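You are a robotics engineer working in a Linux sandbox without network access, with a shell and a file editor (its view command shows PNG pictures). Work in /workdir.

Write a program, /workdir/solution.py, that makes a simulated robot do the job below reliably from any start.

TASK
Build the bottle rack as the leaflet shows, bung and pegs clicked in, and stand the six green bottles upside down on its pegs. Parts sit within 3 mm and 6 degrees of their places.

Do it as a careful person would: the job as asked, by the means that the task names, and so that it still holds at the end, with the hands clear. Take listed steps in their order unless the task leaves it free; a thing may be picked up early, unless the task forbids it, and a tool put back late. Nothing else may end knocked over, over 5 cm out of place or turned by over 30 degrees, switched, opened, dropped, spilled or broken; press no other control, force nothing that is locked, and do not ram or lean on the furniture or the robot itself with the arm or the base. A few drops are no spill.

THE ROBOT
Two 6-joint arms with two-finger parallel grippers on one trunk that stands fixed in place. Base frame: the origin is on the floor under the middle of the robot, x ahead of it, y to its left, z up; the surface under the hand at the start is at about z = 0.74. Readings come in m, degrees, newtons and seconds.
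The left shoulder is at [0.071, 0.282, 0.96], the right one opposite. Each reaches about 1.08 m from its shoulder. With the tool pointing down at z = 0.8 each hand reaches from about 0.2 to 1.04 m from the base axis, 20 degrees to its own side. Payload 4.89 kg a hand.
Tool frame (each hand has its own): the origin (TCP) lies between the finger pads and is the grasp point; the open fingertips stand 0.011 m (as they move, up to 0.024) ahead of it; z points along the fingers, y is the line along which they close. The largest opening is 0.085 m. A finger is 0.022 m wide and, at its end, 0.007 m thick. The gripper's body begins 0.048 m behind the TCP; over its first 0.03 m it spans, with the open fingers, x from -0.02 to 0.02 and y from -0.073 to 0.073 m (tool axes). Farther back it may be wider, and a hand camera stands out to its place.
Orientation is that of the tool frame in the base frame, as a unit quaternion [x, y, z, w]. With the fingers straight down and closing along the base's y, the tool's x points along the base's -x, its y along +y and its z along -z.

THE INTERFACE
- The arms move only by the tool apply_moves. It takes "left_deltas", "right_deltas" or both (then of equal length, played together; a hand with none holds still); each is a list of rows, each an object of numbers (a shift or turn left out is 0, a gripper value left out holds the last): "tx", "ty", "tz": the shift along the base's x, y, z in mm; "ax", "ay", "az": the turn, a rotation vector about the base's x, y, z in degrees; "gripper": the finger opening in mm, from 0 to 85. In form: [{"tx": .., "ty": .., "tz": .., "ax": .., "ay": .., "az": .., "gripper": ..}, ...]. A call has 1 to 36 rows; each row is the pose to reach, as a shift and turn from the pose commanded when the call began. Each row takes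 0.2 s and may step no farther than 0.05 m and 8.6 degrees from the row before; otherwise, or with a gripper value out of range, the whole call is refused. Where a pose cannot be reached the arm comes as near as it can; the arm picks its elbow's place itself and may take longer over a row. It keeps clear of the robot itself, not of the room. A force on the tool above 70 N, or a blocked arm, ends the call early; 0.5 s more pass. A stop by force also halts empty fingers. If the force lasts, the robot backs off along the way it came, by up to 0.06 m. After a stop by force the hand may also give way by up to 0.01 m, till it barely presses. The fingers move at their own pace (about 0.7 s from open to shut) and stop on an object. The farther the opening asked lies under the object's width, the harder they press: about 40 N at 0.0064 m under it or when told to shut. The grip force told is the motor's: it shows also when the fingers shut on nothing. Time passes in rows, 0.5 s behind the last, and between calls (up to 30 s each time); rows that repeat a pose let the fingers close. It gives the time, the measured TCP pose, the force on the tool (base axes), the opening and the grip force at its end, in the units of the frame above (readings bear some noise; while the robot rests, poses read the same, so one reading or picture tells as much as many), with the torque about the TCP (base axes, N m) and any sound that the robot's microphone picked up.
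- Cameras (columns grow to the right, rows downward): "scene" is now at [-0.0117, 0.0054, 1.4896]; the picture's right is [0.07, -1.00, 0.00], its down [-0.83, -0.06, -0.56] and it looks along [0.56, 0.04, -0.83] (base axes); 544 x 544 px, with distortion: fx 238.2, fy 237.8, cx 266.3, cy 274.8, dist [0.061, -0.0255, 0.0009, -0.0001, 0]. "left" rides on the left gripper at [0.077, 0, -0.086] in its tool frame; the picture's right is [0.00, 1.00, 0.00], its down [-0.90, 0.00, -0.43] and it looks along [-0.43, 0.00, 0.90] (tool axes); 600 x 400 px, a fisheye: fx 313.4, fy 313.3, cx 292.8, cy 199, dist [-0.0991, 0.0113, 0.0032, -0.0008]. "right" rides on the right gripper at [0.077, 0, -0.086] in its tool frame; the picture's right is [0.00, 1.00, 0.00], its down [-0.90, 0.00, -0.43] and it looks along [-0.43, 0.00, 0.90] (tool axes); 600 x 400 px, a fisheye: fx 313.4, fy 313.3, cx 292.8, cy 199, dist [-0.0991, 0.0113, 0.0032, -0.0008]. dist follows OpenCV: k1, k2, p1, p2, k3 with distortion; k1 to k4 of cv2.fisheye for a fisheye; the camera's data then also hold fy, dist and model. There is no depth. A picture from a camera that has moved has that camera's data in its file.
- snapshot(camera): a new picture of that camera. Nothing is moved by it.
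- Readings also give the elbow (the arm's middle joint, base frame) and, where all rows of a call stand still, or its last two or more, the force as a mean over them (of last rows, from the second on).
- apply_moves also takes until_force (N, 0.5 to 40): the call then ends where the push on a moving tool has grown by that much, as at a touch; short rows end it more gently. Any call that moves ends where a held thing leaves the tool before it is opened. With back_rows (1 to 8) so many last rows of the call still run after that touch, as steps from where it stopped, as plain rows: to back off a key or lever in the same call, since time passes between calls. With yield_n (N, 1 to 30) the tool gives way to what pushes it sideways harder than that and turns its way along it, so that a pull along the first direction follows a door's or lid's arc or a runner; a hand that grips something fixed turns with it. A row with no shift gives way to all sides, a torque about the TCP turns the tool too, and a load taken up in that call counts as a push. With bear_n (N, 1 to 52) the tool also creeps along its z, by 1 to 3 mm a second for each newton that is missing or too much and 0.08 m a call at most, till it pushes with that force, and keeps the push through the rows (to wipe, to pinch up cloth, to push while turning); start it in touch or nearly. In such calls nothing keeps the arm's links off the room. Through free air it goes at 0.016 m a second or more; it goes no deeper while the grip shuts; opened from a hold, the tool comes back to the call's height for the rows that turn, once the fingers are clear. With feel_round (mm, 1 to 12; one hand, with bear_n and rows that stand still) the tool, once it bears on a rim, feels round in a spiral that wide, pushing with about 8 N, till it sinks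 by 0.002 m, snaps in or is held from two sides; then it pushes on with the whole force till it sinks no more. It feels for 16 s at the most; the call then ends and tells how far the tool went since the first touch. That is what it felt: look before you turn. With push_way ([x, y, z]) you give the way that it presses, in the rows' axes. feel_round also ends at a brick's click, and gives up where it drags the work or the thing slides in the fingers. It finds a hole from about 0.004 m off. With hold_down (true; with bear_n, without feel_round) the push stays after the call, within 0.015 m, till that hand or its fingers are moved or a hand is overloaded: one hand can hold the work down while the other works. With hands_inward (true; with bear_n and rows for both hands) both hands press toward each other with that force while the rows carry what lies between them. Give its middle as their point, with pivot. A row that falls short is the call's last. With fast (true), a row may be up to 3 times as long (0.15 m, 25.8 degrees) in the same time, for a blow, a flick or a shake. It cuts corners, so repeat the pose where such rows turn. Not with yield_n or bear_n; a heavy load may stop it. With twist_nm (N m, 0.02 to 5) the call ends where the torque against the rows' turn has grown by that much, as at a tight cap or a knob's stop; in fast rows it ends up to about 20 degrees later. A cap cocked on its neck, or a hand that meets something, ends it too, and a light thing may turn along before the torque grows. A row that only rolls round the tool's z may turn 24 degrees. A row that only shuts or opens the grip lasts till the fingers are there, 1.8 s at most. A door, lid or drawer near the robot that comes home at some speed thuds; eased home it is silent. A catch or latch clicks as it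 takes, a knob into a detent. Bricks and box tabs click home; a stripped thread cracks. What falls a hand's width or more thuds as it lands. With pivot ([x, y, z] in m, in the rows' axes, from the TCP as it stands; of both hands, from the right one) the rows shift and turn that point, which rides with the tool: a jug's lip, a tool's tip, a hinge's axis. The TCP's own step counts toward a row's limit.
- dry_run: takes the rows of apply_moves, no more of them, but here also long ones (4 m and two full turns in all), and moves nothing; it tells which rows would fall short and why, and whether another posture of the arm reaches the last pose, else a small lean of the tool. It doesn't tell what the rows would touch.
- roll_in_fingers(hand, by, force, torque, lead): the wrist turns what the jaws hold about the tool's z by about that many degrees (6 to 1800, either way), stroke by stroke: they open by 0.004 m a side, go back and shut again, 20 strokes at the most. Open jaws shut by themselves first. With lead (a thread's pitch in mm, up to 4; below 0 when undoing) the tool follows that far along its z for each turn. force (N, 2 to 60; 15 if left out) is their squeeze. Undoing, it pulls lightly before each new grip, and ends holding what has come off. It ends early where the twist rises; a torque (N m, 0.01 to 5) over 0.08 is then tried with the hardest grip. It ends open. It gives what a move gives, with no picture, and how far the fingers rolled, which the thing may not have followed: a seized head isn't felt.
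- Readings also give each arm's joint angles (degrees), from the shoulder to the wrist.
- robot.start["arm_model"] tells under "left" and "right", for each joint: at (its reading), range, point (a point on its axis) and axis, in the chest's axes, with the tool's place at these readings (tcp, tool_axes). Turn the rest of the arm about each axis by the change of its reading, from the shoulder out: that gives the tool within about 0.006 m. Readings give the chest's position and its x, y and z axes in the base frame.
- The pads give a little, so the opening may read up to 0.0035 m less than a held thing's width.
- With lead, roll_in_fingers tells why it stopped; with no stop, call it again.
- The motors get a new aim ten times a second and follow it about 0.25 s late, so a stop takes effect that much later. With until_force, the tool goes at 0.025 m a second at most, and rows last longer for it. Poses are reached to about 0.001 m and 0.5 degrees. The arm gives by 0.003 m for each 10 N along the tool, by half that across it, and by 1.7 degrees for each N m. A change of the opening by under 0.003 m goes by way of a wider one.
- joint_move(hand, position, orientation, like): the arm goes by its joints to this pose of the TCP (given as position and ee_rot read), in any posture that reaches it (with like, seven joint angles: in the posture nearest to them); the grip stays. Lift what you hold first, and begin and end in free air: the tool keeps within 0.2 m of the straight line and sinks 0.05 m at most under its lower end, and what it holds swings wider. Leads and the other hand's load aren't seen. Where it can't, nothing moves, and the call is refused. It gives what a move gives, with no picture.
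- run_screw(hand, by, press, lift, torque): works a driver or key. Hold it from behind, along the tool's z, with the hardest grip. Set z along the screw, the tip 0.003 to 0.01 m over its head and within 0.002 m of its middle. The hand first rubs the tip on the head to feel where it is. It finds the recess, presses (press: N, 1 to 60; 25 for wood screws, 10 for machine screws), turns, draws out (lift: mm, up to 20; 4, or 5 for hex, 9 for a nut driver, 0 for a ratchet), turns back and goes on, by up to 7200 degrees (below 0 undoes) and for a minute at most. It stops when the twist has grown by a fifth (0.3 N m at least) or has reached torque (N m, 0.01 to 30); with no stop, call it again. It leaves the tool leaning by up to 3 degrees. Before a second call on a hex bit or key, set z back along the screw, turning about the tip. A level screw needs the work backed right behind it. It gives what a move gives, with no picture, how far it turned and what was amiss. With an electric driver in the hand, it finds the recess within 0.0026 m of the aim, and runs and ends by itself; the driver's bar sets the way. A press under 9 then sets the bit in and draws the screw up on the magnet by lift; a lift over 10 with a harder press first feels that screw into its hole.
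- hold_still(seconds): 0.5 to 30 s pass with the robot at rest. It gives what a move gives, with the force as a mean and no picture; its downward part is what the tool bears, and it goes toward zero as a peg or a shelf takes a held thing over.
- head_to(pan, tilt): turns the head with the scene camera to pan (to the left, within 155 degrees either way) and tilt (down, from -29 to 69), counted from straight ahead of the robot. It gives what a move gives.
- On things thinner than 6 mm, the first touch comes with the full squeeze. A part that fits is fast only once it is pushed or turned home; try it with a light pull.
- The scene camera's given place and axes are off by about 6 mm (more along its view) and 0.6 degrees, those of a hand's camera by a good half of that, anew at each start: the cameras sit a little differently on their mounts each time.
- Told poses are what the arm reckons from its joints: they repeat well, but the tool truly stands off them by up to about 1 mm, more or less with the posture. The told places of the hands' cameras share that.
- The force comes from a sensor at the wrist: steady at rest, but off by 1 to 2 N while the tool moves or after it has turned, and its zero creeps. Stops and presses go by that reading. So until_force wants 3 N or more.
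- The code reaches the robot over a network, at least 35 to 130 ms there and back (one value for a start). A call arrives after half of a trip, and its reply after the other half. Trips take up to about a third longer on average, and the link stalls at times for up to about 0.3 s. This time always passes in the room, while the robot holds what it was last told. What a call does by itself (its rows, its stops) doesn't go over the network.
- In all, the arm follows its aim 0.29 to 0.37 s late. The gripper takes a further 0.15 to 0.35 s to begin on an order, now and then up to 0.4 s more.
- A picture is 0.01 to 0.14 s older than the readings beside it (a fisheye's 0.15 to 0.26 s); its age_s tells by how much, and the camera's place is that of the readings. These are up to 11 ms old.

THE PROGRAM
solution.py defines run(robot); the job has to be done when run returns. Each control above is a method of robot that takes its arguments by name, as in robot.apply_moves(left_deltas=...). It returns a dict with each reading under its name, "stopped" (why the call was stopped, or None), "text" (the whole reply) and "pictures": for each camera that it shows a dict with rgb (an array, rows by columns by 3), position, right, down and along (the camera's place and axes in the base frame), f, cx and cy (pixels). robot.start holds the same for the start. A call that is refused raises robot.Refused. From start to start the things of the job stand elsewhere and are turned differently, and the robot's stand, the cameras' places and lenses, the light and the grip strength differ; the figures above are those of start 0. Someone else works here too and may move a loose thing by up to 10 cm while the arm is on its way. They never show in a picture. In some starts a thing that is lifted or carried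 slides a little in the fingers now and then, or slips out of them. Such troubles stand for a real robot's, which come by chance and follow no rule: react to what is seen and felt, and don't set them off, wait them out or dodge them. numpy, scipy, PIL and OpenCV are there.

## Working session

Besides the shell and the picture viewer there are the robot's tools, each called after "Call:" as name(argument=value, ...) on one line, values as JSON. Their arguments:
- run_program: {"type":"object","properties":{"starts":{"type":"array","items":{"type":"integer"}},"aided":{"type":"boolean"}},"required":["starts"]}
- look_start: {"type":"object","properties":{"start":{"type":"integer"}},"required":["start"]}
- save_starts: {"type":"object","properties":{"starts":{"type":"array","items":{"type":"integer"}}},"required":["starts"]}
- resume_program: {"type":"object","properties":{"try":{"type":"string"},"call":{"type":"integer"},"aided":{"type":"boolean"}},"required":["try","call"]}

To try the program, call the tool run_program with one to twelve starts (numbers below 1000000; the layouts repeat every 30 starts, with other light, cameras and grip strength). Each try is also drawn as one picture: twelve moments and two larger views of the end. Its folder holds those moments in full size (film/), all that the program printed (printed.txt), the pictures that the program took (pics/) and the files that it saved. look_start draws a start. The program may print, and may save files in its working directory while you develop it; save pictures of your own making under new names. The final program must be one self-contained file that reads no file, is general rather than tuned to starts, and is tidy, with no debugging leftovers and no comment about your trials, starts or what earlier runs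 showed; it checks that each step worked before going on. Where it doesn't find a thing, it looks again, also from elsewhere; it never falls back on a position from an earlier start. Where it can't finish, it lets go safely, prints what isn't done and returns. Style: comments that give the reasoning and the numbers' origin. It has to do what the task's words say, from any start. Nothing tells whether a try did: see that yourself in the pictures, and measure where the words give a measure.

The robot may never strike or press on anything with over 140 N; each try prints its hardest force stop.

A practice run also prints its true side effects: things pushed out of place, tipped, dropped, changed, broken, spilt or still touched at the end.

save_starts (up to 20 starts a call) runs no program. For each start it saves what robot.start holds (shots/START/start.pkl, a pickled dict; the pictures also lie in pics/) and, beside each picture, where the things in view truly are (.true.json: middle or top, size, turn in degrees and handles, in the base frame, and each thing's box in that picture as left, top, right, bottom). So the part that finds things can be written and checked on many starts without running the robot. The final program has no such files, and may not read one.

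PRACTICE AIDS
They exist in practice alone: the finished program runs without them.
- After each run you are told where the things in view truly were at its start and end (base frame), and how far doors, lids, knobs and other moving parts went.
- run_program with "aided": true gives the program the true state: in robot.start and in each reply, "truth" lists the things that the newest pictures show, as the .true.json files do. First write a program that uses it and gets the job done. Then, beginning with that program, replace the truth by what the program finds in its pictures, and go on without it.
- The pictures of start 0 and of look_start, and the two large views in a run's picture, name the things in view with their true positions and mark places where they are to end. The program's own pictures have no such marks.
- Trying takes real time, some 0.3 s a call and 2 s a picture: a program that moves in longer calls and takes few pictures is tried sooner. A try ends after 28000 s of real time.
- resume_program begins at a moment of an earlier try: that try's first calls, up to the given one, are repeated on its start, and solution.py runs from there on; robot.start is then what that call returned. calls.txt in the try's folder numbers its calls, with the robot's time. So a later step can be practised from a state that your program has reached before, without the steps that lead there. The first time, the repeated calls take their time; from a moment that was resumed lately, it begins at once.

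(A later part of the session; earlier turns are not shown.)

```bash
cd /workdir && cat src/a_head.py src/e_arm.py
```

```text
"""Build the bottle rack as the leaflet shows and stand six bottles upside down on its pegs.

The leaflet's order is: bung, both rails, the pegs of the rail that lies to the left of the way from
the pan's middle to its drain, the other rail's pegs, and then the bottles, row by row in that order.

The right hand builds. The left hand lifts each bottle by its neck and holds it out level, and the
right hand takes it by its base, which turns it over without a hand having to go low among the others.
Things are found by laying their outlines on the hand cameras' pictures, and are looked at again from
just above before every grasp and every placing.

Lengths are in m and angles in degrees unless said otherwise. Sizes of things were measured in the
pictures; those of the hand come from the robot's description.
"""
import contextlib
import copy
import itertools
from collections import namedtuple

import cv2
import numpy as np
from scipy import ndimage
from scipy.spatial.distance import cdist
from scipy.spatial.transform import Rotation

UP = np.array([0.0, 0.0, 1.0])
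TABLE_Z = 0.74
FLOOR = 0.004                         # thickness of the floors of the pan and the trays
REACH = (0.25, -0.72, 1.15, 0.72)     # x0, y0, x1, y1 of what the hands can reach
CAMERA_AT = np.array([0.077, 0.0, -0.086])
CAMERA_ALONG = np.array([-0.43, 0.0, 0.903])

# Places in the pan, whose x runs from its middle to its drain, and on a rail, whose x runs along it.
DRAIN_AT = np.array([0.046, 0.0, 0.009])
BUNG_SEAT = np.array([0.046, 0.0, 0.005])
RAIL_SEATS = ((0.0, 0.052, FLOOR), (0.0, -0.052, FLOOR))
STUDS = (0.0, -0.092, 0.092)
PEG_SEAT_Z = 0.014
BOTTLE_SEAT_Z = 0.013                 # a bottle's mouth rests on the foot of its peg


class Setback(Exception):
    """A step went wrong in a way that looking again and retrying may cure."""


# Geometry


def unit(v):
    return np.asarray(v, float) / np.linalg.norm(v)


def about(axis, degrees):
    return Rotation.from_euler(axis, degrees, degrees=True).as_matrix()


def angle_between(axes, other_axes):
    return np.degrees(Rotation.from_matrix(axes @ other_axes.T).magnitude())


def heading_of(v):
    return float(np.degrees(np.arctan2(v[1], v[0])))


def wrap(degrees, period=360.0):
    return (degrees + period / 2) % period - period / 2


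def apart(a, b):
    """Distance seen from above."""
    return float(np.hypot(a[0] - b[0], a[1] - b[1]))


def square(centre, reach):
    return np.r_[centre[:2] - reach, centre[:2] + reach]


def axes_along(way):
    """Axes whose z points this way and whose y is level."""
    return about("ZY", [heading_of(way), np.degrees(np.arccos(np.clip(way[2], -1, 1)))])


def pose_at(position, yaw, slant=0.0, swing=0.0):
    """A tool pose as six numbers. From fingers straight down, the tool is slanted about its
    closing line toward the heading yaw (the camera trails behind), then swung sideways."""
    return np.r_[position, yaw, slant, swing].astype(float)


def axes_of(pose):
    return about("ZXY", [pose[3], pose[5], -pose[4]]) * [-1.0, 1.0, -1.0]


def pose_of(position, axes):
    yaw, slant = np.arctan2(-axes[0, 1], axes[1, 1]), np.arctan2(-axes[2, 0], -axes[2, 2])
    return pose_at(position, *np.degrees([yaw, slant, np.arcsin(np.clip(axes[2, 1], -1, 1))]))


def shifted(pose, by):
    return pose + np.r_[by, 0, 0, 0]


def clearance(spheres, others, slack=0.0):
    """Least distance between two sets of spheres, given as rows (x, y, z, radius),
    if the others may stand off sideways by the slack."""
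    beside = np.maximum(cdist(spheres[:, :2], others[:, :2]) - slack, 0)
    return float((np.hypot(beside, spheres[:, 2:3] - others[:, 2]) - spheres[:, 3:] - others[:, 3]).min(initial=1))


# Moving

# What a hand holds: the thing, where it sits in the tool frame, and the opening that it keeps.
Load = namedtuple("Load", "thing held gap")


class Arm:
    """One arm: its kinematics, its camera, and moves given as poses in the base frame."""

    def __init__(self, robot, name):
        self.robot, self.name = robot, name
        self.side = 1 if name == "left" else -1
        model = robot.start["arm_model"][name]
        point, lateral = np.array(model["point"]), np.array(model["axis"][1])
        self.base = point[0] + robot.start["chest position"]
        self.upper, self.fore = (np.linalg.norm(np.cross(point[b] - point[a], lateral)) for a, b in ((1, 3), (3, 4)))
        self.wrist_link = abs((point[6] - point[5]) @ model["axis"][5])
        self.wrist_offset = abs((point[6] - point[0]) @ lateral)
        self.tool_length = (model["tcp"] - point[5]) @ np.array(model["tool_axes"][2])
        self.pads = Thing(PADS, np.zeros(3))
        self.load = None
        self.makeshift = False      # the load is held in a way that only serves to set it down
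        self.clicked = False
        self.blocked = []           # poses that a tray's rim, the robot's own body or the like has barred
        self.way_back = []          # from the latest such stop to where that move began
        self.read(robot.start)
        self.commanded = self.position, self.axes
        self.pose = pose_of(self.position, self.axes)

    def read(self, reply):
        self.position = np.array(reply[self.name + "_position"])
        self.axes = Rotation.from_quat(reply[self.name + "_ee_rot"]).as_matrix()
        self.gap = reply[self.name + "_finger_gap"]
        self.pull = -reply.get(self.name + "_mean force", reply[self.name + "_wrist_force"])[2]
        self.clicked |= "snap" in str(reply.get("heard"))
        if self.load:
            self.load.thing.become(self.load.held.carried(self.position, self.axes))

    def grip(self, thing, width):
        """Shut the fingers on a thing. They centre it, and their pads give by up to 3.5 mm. The bung measures
        12 to 26 mm however it is caught, and is small enough to be set down unseen in a better place."""
        self.fingers(0)
        if not width - 0.004 < self.gap < width + 0.003:
            if not (thing.kind is BUNG and 0.011 < self.gap < 0.027):
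                raise Setback("the %s hand missed a %s" % (self.name, thing.kind.name))
            self.makeshift = True
        self.load = Load(thing, thing.relative_to(self.position, self.axes), self.gap)
        self.load.held.foot[1] = 0

    def measure_load(self, view, others):
        """See how a load that hangs from the hand has slid or swung in the fingers."""
        thing, frame = self.load.thing, about("z", self.pose[3])
        if thing.kind is BUNG:
            return      # black between black fingers, it shows too little of its outline
        slid = [Thing(thing.kind, thing.foot - UP * slide, thing.axes) for slide in (0, 0.006, 0.012)]
        guesses = [one.turned(frame @ about("y", swing) @ frame.T, self.position)
                   for one in slid for swing in (0, -5, 5)]
        spread = {RAIL: (1, 0.3, 2, 0, 0.7, 0.1), PEG: (0.7, 0.3, 3, 0.3, 1, 0),
                  BOTTLE: (1.5, 0.4, 4, 0.7, 2, 0.3)}[thing.kind]
        # A peg's tip is black in the fingers' shadow, so a peg that hung lower would match about as well.
        lead = 0.15 if thing.kind is PEG else 0.03
        seen = best_fit(guesses, [view], spread, others, blur=6, pivot=self.position, frame=frame, lead=lead)
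        # The fingers vouch for it, so less of a match will do: its like may stand right behind it.
        if seen.match > thing.kind.least_match / 2:
            self.load = self.load._replace(held=seen.relative_to(self.position, self.axes))
            thing.become(seen)

    def has_lost_load(self, reported=False):
        if not self.load or not (reported or self.gap < self.load.gap / 2):
            return False
        self.load.thing.lost, self.load = True, None
        return True

    def besides_load(self, things):
        return [thing for thing in things if not (self.load and thing is self.load.thing)]

    def look(self):
        view = View(self.robot.snapshot(camera=self.name)["pictures"][self.name], self.position, self.axes, self.gap)
        view.calibrate(self.pads)
        return view

    def calibrate(self, pads, views):
        self.pads = pads
        for view in views:
            view.calibrate(pads)

    def posture(self, pose):
        """Closed-form inverse kinematics, elbow up: how much reach is left, whether the joints
        allow the pose, and spheres round the wrist and the end of the forearm."""
        axes = axes_of(pose)
        wrist = pose[:3] - self.tool_length * axes[:, 2] - self.base
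        radius = max(np.hypot(wrist[0], wrist[1]), self.wrist_offset)
        heading = np.arctan2(wrist[1], wrist[0]) + self.side * np.arcsin(self.wrist_offset / radius)
        ahead = np.array([np.cos(heading), np.sin(heading), 0.0])
        inward = self.side * np.array([ahead[1], -ahead[0], 0.0])
        pitch = np.arctan2(-axes[:, 2] @ ahead, -axes[2, 2])
        link = np.cos(pitch) * ahead - np.sin(pitch) * UP
        roll = np.arctan2(link @ axes[:, 1], -link @ axes[:, 0])
        knee = wrist - self.wrist_link * link
        span = np.hypot(knee @ ahead, knee[2])
        elbow = np.arccos(np.clip((span ** 2 - self.upper ** 2 - self.fore ** 2)
                                  / (2 * self.upper * self.fore), -1, 1))
        forearm = np.arctan2(knee @ ahead, knee[2]) + np.arctan2(
            self.upper * np.sin(elbow), self.fore + self.upper * np.cos(elbow))
        # The joints' ranges less a margin; a tool square to the arm's plane is a singularity.
        allowed = (np.degrees(elbow) < 155 and -55 < np.degrees(forearm - pitch) < 262
                   and abs(axes[:, 2] @ inward) < 0.97 and abs(np.degrees(roll)) < 165 and radius > 0.22)
        end = knee - self.wrist_offset * inward
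        back = -np.sin(forearm) * ahead - np.cos(forearm) * UP
        centres = [wrist, knee, knee - 0.02 * link, (knee + end) / 2, end, end + 0.08 * back, end + 0.16 * back]
        spheres = np.c_[self.base + np.array(centres), np.full(len(centres), 0.048)]
        return self.upper + self.fore - span, allowed, spheres

    def reaches(self, pose):
        spare, allowed, _ = self.posture(pose)
        return allowed and spare >= 0.005

    def spheres(self, pose, gaps, load=None):
        local = np.vstack([hand_spheres(gap) for gap in np.ravel(gaps)] + ([load.held.spheres()] if load else []))
        return np.vstack([np.c_[pose[:3] + local[:, :3] @ axes_of(pose).T, local[:, 3]], self.posture(pose)[2]])

    def choose(self, options, gaps, rise, things):
        """Of (cost, pose) options, the best that can be come down to by the rise without touching the things at
        any of the gaps, or None. A quarter turn away from a relaxed wrist costs 1, and so does each 5 mm of
        room less than 25 mm; for the fingers, whose place is known better, each 1 mm less than 5 mm.
        Being like a pose that was blocked costs more than all of that."""
        obstacles, best = spheres_of(self.besides_load(things)), (np.inf, None)
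        for cost, pose in sorted(options, key=lambda option: option[0]):
            heading = heading_of(pose[:3] - self.base)
            pose = pose_at(pose[:3], heading + wrap(pose[3] - heading), *pose[4:])
            cost += abs(pose[3] - heading / 2) / 90
            cost += 12 * sum(apart(pose, other) < 0.03 and abs(pose[3] - other[3]) < 35 for other in self.blocked)
            if cost < best[0] and self.reaches(pose) and self.reaches(shifted(pose, UP * rise)):
                body = self.spheres(pose, gaps)
                bulk = body[body[:, 3] > 0.01]
                # All but the fingers must stay above the trays' rims, which are lower than the pan's.
                room = min(clearance(bulk, obstacles), (bulk[:, 2] - bulk[:, 3]).min() - TABLE_Z - PAN.height)
                least = min(room, clearance(body, obstacles))
                cost += max(0, 0.025 - room) / 0.005 + max(0, 0.005 - least) / 0.001
                if least > 0.001 and cost < best[0]:
                    best = cost, pose
        return best[1]

    @staticmethod
    def line(start, end, step=0.045):
        """Poses from start to end, in steps that one row may take (0.05 m and 8.6 degrees)."""
        probes = [axes_of(pose) for pose in np.linspace(start, end, 7)]
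        arc = 6 * max(angle_between(a, b) for a, b in zip(probes, probes[1:]))
        rows = int(max(1, np.ceil(np.linalg.norm(end[:3] - start[:3]) / step), np.ceil(arc / 8.0)))
        return list(np.linspace(start, end, rows + 1)[1:])

    def play(self, poses, gap=None, settle=0, **options):
        """Run through poses and stand still for settle rows. Returns True if a touch that was asked for ended it."""
        start, poses = self.pose, list(poses) + [poses[-1]] * settle
        if angle_between(axes_of(poses[0]), self.commanded[1]) > 8.5:
            poses.insert(0, self.pose)
        for first in range(0, len(poses), 36):
            part, rows = poses[first:first + 36], []
            for pose in part:
                turn = Rotation.from_matrix(axes_of(pose) @ self.commanded[1].T).as_rotvec(degrees=True)
                values = np.r_[(pose[:3] - self.commanded[0]) * 1000, turn]
                rows.append(dict(zip(("tx", "ty", "tz", "ax", "ay", "az"), values.tolist())))
            if gap is not None and first == 0:
                rows[0]["gripper"] = float(np.clip(gap * 1000, 0, 85))
            reply = self.robot.apply_moves(**{self.name + "_deltas": rows}, **options)
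            self.read(reply)
            stopped, short = reply["stopped"] or "", "out of reach" in reply["text"]
            if stopped or short or "bear_n" in options:
                # Rows count from the commanded pose, which the robot resets in these cases.
                self.pose = min([self.pose] + part, key=lambda pose: angle_between(axes_of(pose), self.axes))
                self.take_measured_pose()
            else:
                self.pose, self.commanded = part[-1], (part[-1][:3], axes_of(part[-1]))
            if self.has_lost_load("left the tool" in stopped):
                raise Setback("the %s hand's load slipped out" % self.name)
            if "as was asked" in stopped:
                return True
            if stopped or (short and np.linalg.norm(self.position - part[-1][:3]) > 0.01):
                reached = np.linalg.norm(np.array(poses)[:, :3] - self.position, axis=1).argmin()
                self.blocked.append(poses[-1])
                self.way_back = poses[:reached][::-1] + [start]
                raise Setback(stopped or "the %s arm fell short" % self.name)
        return False

    def back_off(self):
        way_back, self.way_back = self.way_back, []
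        if way_back:
            self.play(self.line(self.pose, way_back[0]) + way_back[1:])

    def take_measured_pose(self):
        self.pose = np.r_[self.position, self.pose[3:]]
        self.commanded = self.position, self.axes

    def move(self, pose, step=0.035, **options):
        return self.play(self.line(self.pose, pose, step), **options)

    def lift(self, height, **options):
        self.move(shifted(self.pose, UP * height), 0.015, **options)

    def move_exactly(self, pose, **options):
        """Move through free air, and take out what earlier stops have left of an offset."""
        for _ in range(2):
            self.move(pose, 0.02, settle=2, **options)
            if np.linalg.norm(self.position - pose[:3]) < 0.0006 and angle_between(axes_of(pose), self.axes) < 0.4:
                break
            self.take_measured_pose()

    def lower(self, pose, force):
        """Go gently toward a pose until something resists. Returns by how much the hand stays above it."""
        for _ in range(4):
            height = self.position[2]
            touched = self.move(pose, 0.005, settle=1, until_force=force)
            # A glancing touch ends the call as well, so only a stop without headway counts.
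            if not touched or height - self.position[2] < 0.003 or self.position[2] - pose[2] < 0.002:
                break
        return self.position[2] - pose[2]

    def fingers(self, gap):
        self.play([self.pose], gap=gap, settle=1)

    def release(self, gap):
        self.load = None
        self.fingers(gap)
        self.take_measured_pose()

    def within_reach(self, pose):
        """The pose, drawn in if it is too far, or pushed out if the elbow would fold beyond 155 degrees."""
        inward = unit((self.base - pose[:3]) * [1, 1, 0])
        for _ in range(8):
            spare = self.posture(pose)[0]
            if 0.004 <= spare <= 0.637:
                break
            pose = shifted(pose, (np.clip(spare, 0.005, 0.63) - spare) * inward)
        return pose

    def travel(self, goal, things, gap=None, lowest=0.0):
        """Go up, across and down, at the least height that clears the things well, and come to rest."""
        start, things = self.pose, self.besides_load(things)
        across = [start] + self.line(start, goal, 0.04)
        obstacles, loose = spheres_of(things), spheres_of(thing for thing in things if thing.kind is not LEAFLET)
        # Loose things may have been shifted by up to 0.1 m since they were seen, so a long way allows
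        # for that. With a load it allows for less, as what is carried low does not fall far.
        slack = min(0.03 if self.load else 0.1, apart(start, goal) / 2)
        lowest, best = max(lowest, min(start[2], goal[2])), (-np.inf, None)
        for height in np.arange(lowest, max(1.22, lowest + 0.01), 0.015):
            level = [self.within_reach(shifted(pose, UP * max(0, height - pose[2]))) for pose in across]
            body = np.vstack([self.spheres(pose, max(self.gap, gap or 0), self.load) for pose in level])
            room = min(clearance(body, obstacles), clearance(body, loose, slack),
                       (body[:, 2] - body[:, 3]).min() - TABLE_Z - 0.01)
            if room > best[0] + 0.002:
                best = room, level
            if room > 0.015:
                break
        poses = []
        for a, b in zip([start] + best[1], best[1] + [goal]):
            if not np.allclose(a, b):
                poses += self.line(a, b)
        self.play(poses or [goal], gap=gap, settle=2)
        self.take_measured_pose()
```

```bash
cd /workdir && cat src/f_bench.py src/b_things.py
```

```text
# Keeping track of what is where

# What there is to find. Things with a colour of their own come first, as they hide parts of the others.
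COUNTS = {BOTTLE: 6, PEG: 6, PAN: 1, LEAFLET: 1, RAIL: 2, BUNG: 1}
SAFE_Z = 1.11                         # the fingers pass 0.08 m over the leaflet, which is the tallest thing
# Places from which every part of the table is seen at least twice; each hand ends out of the other's way.
SURVEY = {"left": ((0.72, 0.35), (0.47, 0.15), (0.42, 0.5)),
          "right": ((0.72, -0.2), (0.72, -0.45), (0.47, -0.1), (0.42, -0.5))}


class Seat:
    """A place in the rack, given on the thing in another seat, and the thing that is known to be in it."""

    def __init__(self, kind, base=None, offset=(0, 0, 0), axes=np.eye(3)):
        self.kind, self.base, self.local = kind, base, Thing(kind, offset, axes)
        self.thing = None

    def wanted(self):
        return self.local.carried(self.base.thing.foot, self.base.thing.axes)

    def holds(self, thing):
        """Whether a thing is in this seat. A rail between its ribs and a bottle round its peg have some
        1 mm of play and are off by 8 mm or more otherwise, which leaves room for the errors of measuring."""
        if thing is None or thing.kind is not self.kind or self.base.thing is None:
            return False
        ends = [(0.13, 0, 0), (-0.13, 0, 0)] if self.kind is RAIL else [UP * self.kind.height * 0.7]
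        off = cdist(thing.at(ends), self.wanted().at(ends)).min(1).max()
        return off < (0.008 if self.kind is BOTTLE else 0.004) and abs(thing.tilt - self.local.tilt) < 9


class Bench:
    """What is believed to stand where, and the looking that keeps it true."""

    def __init__(self, arms):
        self.arms, self.things, self.surveys = arms, [], 0
        self.homes = []             # the loose things as they were first seen
        self.bare = []              # points on the table that are well clear of trays and edges
        self.mirages = []           # finds that a close look has refuted
        self.doubted = []           # things, as they stood when a close picture failed to show them
        self.hemmed = []            # things for which room is being made
        self.snagged = []           # things, as they stood when something else came up with them
        self.pan = Seat(PAN)
        rails = [Seat(RAIL, self.pan, offset) for offset in RAIL_SEATS]
        pegs = [[Seat(PEG, rail, (x, 0, PEG_SEAT_Z)) for x in STUDS] for rail in rails]
        bottles = [[Seat(BOTTLE, peg, UP * (BOTTLE_SEAT_Z + BOTTLE.height), about("x", 180)) for peg in row]
                   for row in pegs]
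        self.steps = {"the bung": [Seat(BUNG, self.pan, BUNG_SEAT)],
                      "the first rail": rails[:1], "the second rail": rails[1:],
                      "the first row of pegs": pegs[0], "the second row of pegs": pegs[1],
                      "the first row of bottles": bottles[0], "the second row of bottles": bottles[1]}
        self.seats = [seat for step in self.steps.values() for seat in step]

    def besides(self, thing):
        return [other for other in self.things if other is not thing]

    def loose(self):
        fixed = [seat.thing for seat in self.seats] + [arm.load.thing for arm in self.arms if arm.load]
        return [thing for thing in self.things if thing not in fixed]

    def missing(self):
        counts = {kind: count - sum(thing.kind is kind for thing in self.things) for kind, count in COUNTS.items()}
        return {kind: count for kind, count in counts.items() if count}

    def is_stuck(self, thing):
        return sum(overlaps(thing, [other]) for other in self.snagged) > 1

    def next_seats(self):
        """The empty seats of the first step that is not done, leaving out what a stuck thing makes impossible."""
        spent = [seat.kind for seat in self.seats if seat.thing] + [t.kind for t in self.loose() if self.is_stuck(t)]
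        steps = [[seat for seat in step if seat.base.thing and not seat.thing] for step in self.steps.values()
                 if spent.count(step[0].kind) < COUNTS[step[0].kind]]
        return next(filter(None, steps), [])

    def resting_places(self, thing):
        """(cost, place) options to put a thing down: upright where one of its kind has stood, on bare table, or
        where the rails have lain, in a tray that it cannot roll out of. There it may also be left in another way,
        to be taken anew. A bottle, being wider than a rail, goes between the two rails' places."""
        kind, others = thing.kind, spheres_of(self.besides(thing))
        places = [(0, home) for home in self.homes if home.kind is kind and home.tilt < 1]
        spots = [[home.at((x, 0, 0)) for x in (0, 0.06, -0.06)] for home in self.homes
                 if home.kind is RAIL and (kind is not BOTTLE or home.lowest > TABLE_Z + FLOOR / 2)]
        if kind is RAIL:
            places += [(36, Thing(RAIL, home.foot, home.axes @ about("x", 180)).put_on(home.foot))
                       for _, home in places]
        else:
            places += [(4, Thing(kind, spot)) for spot in sorted(self.bare, key=lambda at: apart(at, thing.foot))[:30]]
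            # Lying, it points to the middle of the arms' reach, as the hand that stands it up leans that way.
            places += [(tilt / 5, Thing(kind, spot, about("ZY", [180 * (spot[0] > 0.6) + turn, tilt])).put_on(spot))
                       for spot in (np.mean(spots, 0) if spots and kind is BOTTLE else np.reshape(spots, (-1, 3)))
                       for tilt in {BUNG: (0,), PEG: (0, 98), BOTTLE: (0, 90, 180)}[kind]
                       for turn in ((30, -30) if tilt % 180 else (0,))]
        # The open hand needs 0.075 m to either side of what it takes.
        rooms = [(cost, place, clearance(place.spheres(), others)) for cost, place in places
                 if clearance(place.spheres(), spheres_of(self.hemmed)) > 0.08]
        ample = 0.14 if kind is BUNG else 0.07      # the bung may topple and then need a leaning hand
        return [(cost + max(0, ample - room) / 0.01 + 5 * apart(place.foot, thing.foot), place)
                for cost, place, room in rooms if room > 0.005]

    def update(self, thing, measured):
        """Take a new measure of a thing; what is seated on it goes along."""
        thing.become(measured)
        for seat in self.seats:
            if seat.thing and seat.base.thing is thing:
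                self.update(seat.thing, seat.wanted())

    def make_way_for(self, worker=None, goal=None):
        """Take the other hands aside, and farther if the worker is or comes near. A load stays over the table."""
        for arm in self.arms:
            x, y, slant = (self.pan.thing.foot[0], 0.4, arm.pose[4]) if arm.load else (0.42, 0.5, 0)
            aside = arm.within_reach(pose_at((x, arm.side * y, SAFE_Z), 0, slant))
            if worker and not arm.load:
                body = np.vstack([worker.spheres(pose, 0) for pose in (worker.pose, goal) if pose is not None])
                if min(apart(aside, sphere) for sphere in body) < 0.2:
                    aside = shifted(aside, (-0.16, arm.side * 0.08, 0.05))
            if arm is not worker and np.linalg.norm(arm.position - aside[:3]) > 0.01:
                arm.travel(aside, self.things)

    def survey(self):
        """Look over the whole table with both hands, from other places each time."""
        ahead, yaw = ((0, 0), (0.1, 40), (-0.06, -40))[self.surveys % 3]
        views = []
        for arm in self.arms:
            if self.surveys:
                self.make_way_for(arm)
            own = []
            for x, y in SURVEY[arm.name]:
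                arm.travel(arm.within_reach(pose_at((x + ahead, y, SAFE_Z), yaw)), self.things, 0.085, SAFE_Z)
                own.append(arm.look())
            if not arm.pads.certain:
                arm.calibrate(max(arm.pads, seeming_pads(own), key=lambda pads: pads.convincing * pads.match), own)
            views += own
        self.review(views, REACH)
        self.surveys += 1
        self.bare = bare_table(views, self.things)
        self.homes += [copy.copy(thing) for thing in self.loose() if not overlaps(thing, self.homes)
                       and sum(home.kind is thing.kind for home in self.homes) < COUNTS[thing.kind]]

    def look_round(self, point, distance):
        """Pictures of a place from three sides, taken with a free hand from this far if there is room. It keeps
        0.25 m from a hand that waits with a load, as that one does not go out of the way."""
        arm = min(self.arms, key=lambda arm: (bool(arm.load), apart(arm.position, point)))
        point, views = np.r_[point[:2], TABLE_Z], []
        waiting = [other for other in self.arms if other.load]
        if waiting:
            self.make_way_for(arm)
        for side in (-60, 0, 60):
            aims = [pose_at(point, heading_of(point - arm.base) + side * share, slant)
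                    for share in (1, 0.6, 1.4) for slant in (-10, 0, 10, 20, 30)]
            options = [(abs(aim[4]) / 10 + abs(aim[3] - aims[0][3]) / 8 + 30 * more,
                        shifted(aim, -axes_of(aim) @ (CAMERA_AT + CAMERA_ALONG * (distance + more))))
                       for aim in aims for more in (0, 0.04, 0.08, 0.12, 0.16)]
            options = [option for option in options if all(apart(option[1], other.pose) > 0.25 for other in waiting)]
            pose = arm.choose(options, 0.085, 0, self.things)
            if pose is not None:
                self.make_way_for(arm, pose)
                arm.travel(pose, self.things, 0.085)
                views.append(arm.look())
        if self.pan.thing:
            arm.calibrate(trued_pads(arm.pads, views, self.pan.thing, self.besides(self.pan.thing)), views)
        return views

    def inspect(self, point):
        """Review what is round a place, and the whole table if something stays missing.
        From 0.36 m a picture takes in the whole pan, at about 1 mm a pixel."""
        views = self.look_round(point, 0.36)
        if len(views) > 1:
            self.review(views, square(point, 0.3))
        if self.missing() and not any(arm.load for arm in self.arms):
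            self.survey()
        if self.missing():
            self.mirages.clear()

    def examine(self, thing):
        """Find a small thing anew from close by, to tell how it lies and on what."""
        views, thing.tumbled = self.look_round(thing.middle, 0.2), False
        if len(views) > 1:
            others = self.besides(thing)
            found = find(thing.kind, views, square(thing.middle, thing.kind.height + 0.03), others)
            if found:
                thing.become(found[0])
            elif self.doubt(thing) or all(view.lacks(thing, others) for view in views):
                self.things.remove(thing)
                self.mirages.append(thing)
                raise Setback("a close look shows no %s where one was seen" % thing.kind.name)

    def doubt(self, thing):
        """Whether it counts that a close picture fails to show a thing. It does not if the thing has since been
        seen anew in that place, for then it was hidden by the hand's shadow or by a neighbour."""
        first = not overlaps(thing, self.doubted)
        self.doubted.append(copy.copy(thing))
        return first

    def review(self, views, area):
        """Bring the beliefs in line with pictures of an area: drop what is not there, find what is missing."""
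        loose = self.loose()
        for thing in sorted(self.things, key=lambda thing: (thing.kind in ROUND, thing.kind is RAIL)):
            within = all(area[:2] < thing.foot[:2]) and all(thing.foot[:2] < area[2:])
            if within and thing.kind is PAN:
                self.follow_pan(views)
            elif within and thing.kind is not LEAFLET and (thing in loose or thing.kind is RAIL):
                seen = fit(thing, views, (3, 3, 0, 0, 0, 1), self.besides(thing), 2.5 if thing.kind is RAIL else 4)
                if seen.seen > 1 and seen.certain and thing.tilt < 1:
                    self.update(thing, seen)
                elif seen.seen > 1.3 and thing in loose:
                    self.things.remove(thing)
        self.review_bottles_on_pegs(views)
        for kind, count in self.missing().items():
            # An open drain is as dark as the bung, and must not be taken for it.
            drains = [fit(drain_of(pan), views, (2, 2, 0, 0, 0, 0)) for pan in self.things if pan.kind is PAN]
            decoys = self.mirages + [drain for drain in drains if drain.certain or not self.surveys]
            for thing in find(kind, views, area, self.things + decoys, count):
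                thing.tumbled = thing.tilt > 1 or self.surveys > 0
                self.things.append(self.take_pan(thing, views) if kind is PAN else thing)
        for seat in self.seats:
            if seat.thing is None and seat.kind in (RAIL, BOTTLE):
                seat.thing = next(filter(seat.holds, self.loose()), None)
            if seat.thing is None and seat.kind is BOTTLE and seat.base.thing:
                self.review_peg(seat.base, views)

    def review_peg(self, seat, views):
        """A falling bottle can knock a peg off its catch. One that is fast seems to lean by 4 degrees at most."""
        seen = fit(seat.thing, views, (2, 2, 2, 10, 10, 0), self.besides(seat.thing), blur=8, pivot=seat.thing.foot)
        if seen.seen > 2 and (seen.match < 0.2 or seen.certain and seen.tilt > 8):
            self.things.remove(seat.thing)
            seat.thing = None

    def review_bottles_on_pegs(self, views):
        """See that the bottles on the rack are still there, and whether a missing one has dropped onto a peg."""
        for seat in self.seats:
            if seat.kind is BOTTLE and seat.thing:
                if sum(view.lacks(seat.thing, self.besides(seat.thing)) for view in views) > 1:
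                    self.things.remove(seat.thing)
                    seat.thing = None
            elif seat.kind is BOTTLE and seat.base.thing and BOTTLE in self.missing():
                seen = fit(seat.wanted(), views, (2, 2, 0, 1, 1, 0), self.besides(seat.base.thing))
                if seen.seen > 0.5 and seen.convincing:
                    seat.thing = seat.wanted()
                    self.things.append(seat.thing)

    def take_pan(self, found, views):
        """Turn the pan's x toward its drain, which its outline does not tell."""
        ways = [Thing(PAN, found.foot, found.axes @ about("z", turn)) for turn in (0, 180)]
        self.pan.thing = max(ways, key=lambda way: fit(drain_of(way), views, (2, 2, 0, 0, 0, 0), self.things).match)
        return self.pan.thing

    def follow_pan(self, views):
        """A pan that fits badly in its place is partly covered, or has been shifted; a tray farther off is not it."""
        pan = self.pan.thing
        best = refit(pan, views, self.besides(pan))
        if not (best.certain and best.seen > 1):
            found = find(PAN, views, square(pan.foot, 0.3), self.besides(pan))
            best = max([best] + [other for other in found if apart(other.foot, pan.foot) < 0.15],
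                       key=lambda other: other.match)
        if best.convincing and best.seen > 1:
            self.update(pan, Thing(PAN, best.foot, about("z", pan.yaw + wrap(best.yaw - pan.yaw, 180))))

    def confirm(self, target, view):
        """Measure the target, if any, anew in a close picture, and see that the things round it are still there."""
        gone = [thing for thing in self.loose() if thing.kind in ROUND and thing is not target
                and apart(thing.foot, view.tool[0]) < 0.3 and view.lacks(thing, self.besides(thing))]
        if target:
            seen = refit(target, [view], self.besides(target))
            if seen.seen > 0.25 and seen.convincing:
                self.update(target, seen)
            elif seen.seen > 0.25:
                gone.insert(0, target)
        gone = list(filter(self.doubt, gone))
        if gone:
            raise Setback("a %s is not where it was seen" % gone[0].kind.name)


# The things


def turned_piece(profile, x=0.0):
    """Points on a convex solid of revolution, from (radius, height) pairs in mm."""
    angles = np.linspace(0, 2 * np.pi, 24, endpoint=False)
    return np.array([(x + r * np.cos(a) / 1000, r * np.sin(a) / 1000, z / 1000) for r, z in profile for a in angles])


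def plate(length, width, z, corner=0.0):
    """Points round a level rectangle with rounded corners."""
    return np.vstack([turned_piece([(corner * 1000, 0)]) + (x * (length / 2 - corner), y * (width / 2 - corner), z)
                      for x in (1, -1) for y in (1, -1)])


class Kind:
    """A kind of thing: the cue that sets it off in a picture, the match that a true one exceeds, its
    outline as convex pieces above the middle of its foot, spheres (x, y, z, radius) that cover it, and
    the faces that show instead of that outline when its y points up, it is upside down, or its y points down."""

    def __init__(self, name, cue, least_match, pieces, spheres, faces=()):
        self.name, self.cue, self.least_match, self.faces = name, cue, least_match, faces
        self.pieces, self.points, self.spheres = pieces, np.vstack([*pieces, *faces]), np.reshape(spheres, (-1, 4))
        self.radius, self.height = self.points[:, 1].max(), self.points[:, 2].max()


PAN = Kind("pan", "light", 0.7, [plate(0.2965, 0.200, 0.0175, 0.016)],
           [(0.146 * x, 0.098 * y, 0.014, 0.004) for run in np.linspace(-1, 1, 35)
            for x, y in ((run, 1), (run, -1), (1, run), (-1, run))]
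           + [(x, y, z, 0.004) for x, y, z in turned_piece([(8, 5)], DRAIN_AT[0])[::2]])      # the drain's collar
DRAIN = Kind("drain", "dark", 0.4, [turned_piece([(6.8, 0)])], [])
RAIL = Kind("rail", "plain", 0.5,
            [plate(0.2633, 0.0451, 0.0132)] + [turned_piece([(4.2, 15.5), (4.2, 21)], x) for x in STUDS],
            [(x, y, 0.007, 0.007) for x in np.linspace(-0.125, 0.125, 29) for y in (-0.017, 0, 0.017)]
            + [(x, 0, 0.018, 0.005) for x in STUDS],
            [plate(0.2633, 0.0128, 0.0225)[:, [0, 2, 1]] + UP * 0.007, plate(0.2633, 0.0451, 0.0005),
             plate(0.2633, 0.0128, -0.0225)[:, [0, 2, 1]] + UP * 0.007])
BUNG = Kind("bung", "dark", 0.5,
            [turned_piece([(5, 0), (6.5, 2), (6.5, 7)]), turned_piece([(11, 6.5), (10.8, 9.5)]),
             turned_piece([(6, 10), (6, 23.2)])],
            [(0, 0, 0.0105, 0.011), (0, 0, 0.018, 0.007)])
PEG = Kind("peg", "red", 0.45,
           [turned_piece([(14.6, 0.3), (14.7, 11.6)]), turned_piece([(7.1, 11), (7.1, 66), (3, 79.2)])],
           [(0, 0, 0.010, 0.016)] + [(0, 0, z, 0.008) for z in (0.03, 0.04, 0.05, 0.06, 0.072)])
BOTTLE = Kind("bottle", "green", 0.45,
              [turned_piece([(24.5, 1), (26.6, 3), (26.8, 86), (24.8, 96), (20, 106), (13, 118)]),
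               turned_piece([(12.7, 118), (12.4, 149.5)])],
              [(0, 0, z, 0.029) for z in (0.025, 0.045, 0.07, 0.09)] + [(0, 0, z, 0.016) for z in (0.12, 0.138)]
              + [(x, y, 0.012, 0.015) for x in (0.011, -0.011) for y in (0.011, -0.011)])
# An A3 sheet that leans back by 22 degrees on a tent-shaped stand.
LEAFLET = Kind("leaflet", "light", 0.65, [(plate(0.297, 0.42, 0) + (0.1485, 0, 0)) @ about("y", 68)],
               [(0.11 + side * (0.088 - 0.4 * z), y, z, 0.024) for side in (1, -1)
                for y in np.linspace(-0.19, 0.19, 13) for z in np.linspace(0.01, 0.26, 9)])
PADS = Kind("open finger pads", "edge", 0.7,
            [np.vstack([plate(0.022, 0.0375, side * y, 0.004)[:, [0, 2, 1]] for y in (0.0425, 0.0493)])
             + UP * (0.011 - 0.0375 / 2) for side in (1, -1)], [])
ROUND = (BUNG, PEG, BOTTLE)


class Thing:
    """Where a thing is believed to be: the middle of its foot, and its axes."""

    def __init__(self, kind, foot, axes=np.eye(3)):
        self.kind, self.foot, self.axes = kind, np.array(foot, float), axes
        self.match = self.seen = 0.0
        self.lost = False           # it has left the fingers and has not been seen since
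        self.tumbled = False        # it may lie in any way, which takes a close look to tell

    def at(self, local):
        return self.foot + np.asarray(local) @ self.axes.T

    def along(self, height):
        return self.at(UP * height)

    @property
    def middle(self):
        return self.along(self.kind.height / 2)

    @property
    def yaw(self):
        return heading_of(self.axes[:, 0])

    @property
    def tilt(self):
        return float(np.degrees(np.arccos(np.clip(self.axes[2, 2], -1, 1))))

    @property
    def lowest(self):
        return self.at(self.kind.points)[:, 2].min()

    @property
    def convincing(self):
        return self.match > self.kind.least_match

    @property
    def certain(self):
        return self.match > self.kind.least_match + 0.15

    def pieces(self):
        pieces, faces = self.kind.pieces, self.kind.faces
        if faces and self.tilt > 50:
            pieces = [faces[1]] if self.tilt > 130 else [faces[0 if self.axes[2, 1] > 0 else 2]] + pieces[1:]
        return [self.at(piece) for piece in pieces]

    def spheres(self):
        return np.c_[self.at(self.kind.spheres[:, :3]), self.kind.spheres[:, 3]]

    def carried(self, origin, axes):
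        """The thing as seen from outside the frame (origin, axes) in which it is given."""
        return Thing(self.kind, origin + axes @ self.foot, axes @ self.axes)

    def relative_to(self, origin, axes):
        return self.carried(-axes.T @ origin, axes.T)

    def turned(self, turn, pivot):
        return self.carried(pivot - turn @ pivot, turn)

    def put_on(self, point):
        """The thing as it is turned now, with its middle over the point and resting at its height."""
        return Thing(self.kind, self.foot + point - np.r_[self.middle[:2], self.lowest], self.axes)

    def become(self, other):
        self.foot, self.axes, self.lost = other.foot, other.axes, False


def spheres_of(things):
    return np.vstack([np.empty((0, 4))] + [thing.spheres() for thing in things])


def fingertip(gap):
    """How far the fingertips stand ahead of the TCP: they swing on 57 mm links,
    from 24 mm when shut to 11 mm when fully open."""
    return 0.024 - 0.057 + np.sqrt(0.057 ** 2 - (gap / 2 - 0.005) ** 2)


def hand_pieces(gap):
    """What a hand's camera sees of it, as convex pieces in the tool frame: fingers, links and palm."""
    tip, half = fingertip(gap), gap / 2
    outlines = [(0.0115, [(half, tip), (half + 0.008, tip), (half + 0.014, tip - 0.018),
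                          (half + 0.014, tip - 0.04), (half, tip - 0.04)]),
                (0.019, [(half + 0.001, tip - 0.038), (half + 0.034, tip - 0.038), (0.075, -0.07),
                         (0.075, -0.085), (0.006, -0.085)]),
                (0.021, [(0, -0.055), (0.03, -0.055), (0.03, -0.085), (0, -0.085)])]
    return [np.array([(x, side * y, z) for y, z in outline for x in (depth, -depth)])
            for depth, outline in outlines for side in (1, -1)]


def hand_spheres(gap):
    """Spheres that cover a hand, in the tool frame: camera, body, and then the fingers with their links."""
    tip, half = fingertip(gap), gap / 2
    spheres = [(0.082, 0, -0.100, 0.020), (0.055, 0, -0.115, 0.014), (-0.042, 0, -0.104, 0.026),
               (0, 0, -0.075, 0.028), (0, 0, -0.115, 0.040), (0, 0, -0.160, 0.042), (0, 0, -0.200, 0.042)]
    for side in (1, -1):
        spheres += [(x, side * (half + 0.004), tip - 0.004, 0.004) for x in (0.0075, 0, -0.0075)]
        spheres += [(x, side * (half + 0.005), tip - back, 0.007) for x in (0.005, -0.005) for back in (0.016, 0.029)]
        spheres += [(0, side * (half + 0.017), tip - 0.052, 0.017),
                    (0, side * (half / 2 + 0.037), -0.054, 0.017), (0, side * 0.055, -0.078, 0.018)]
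    return np.array(spheres)
```

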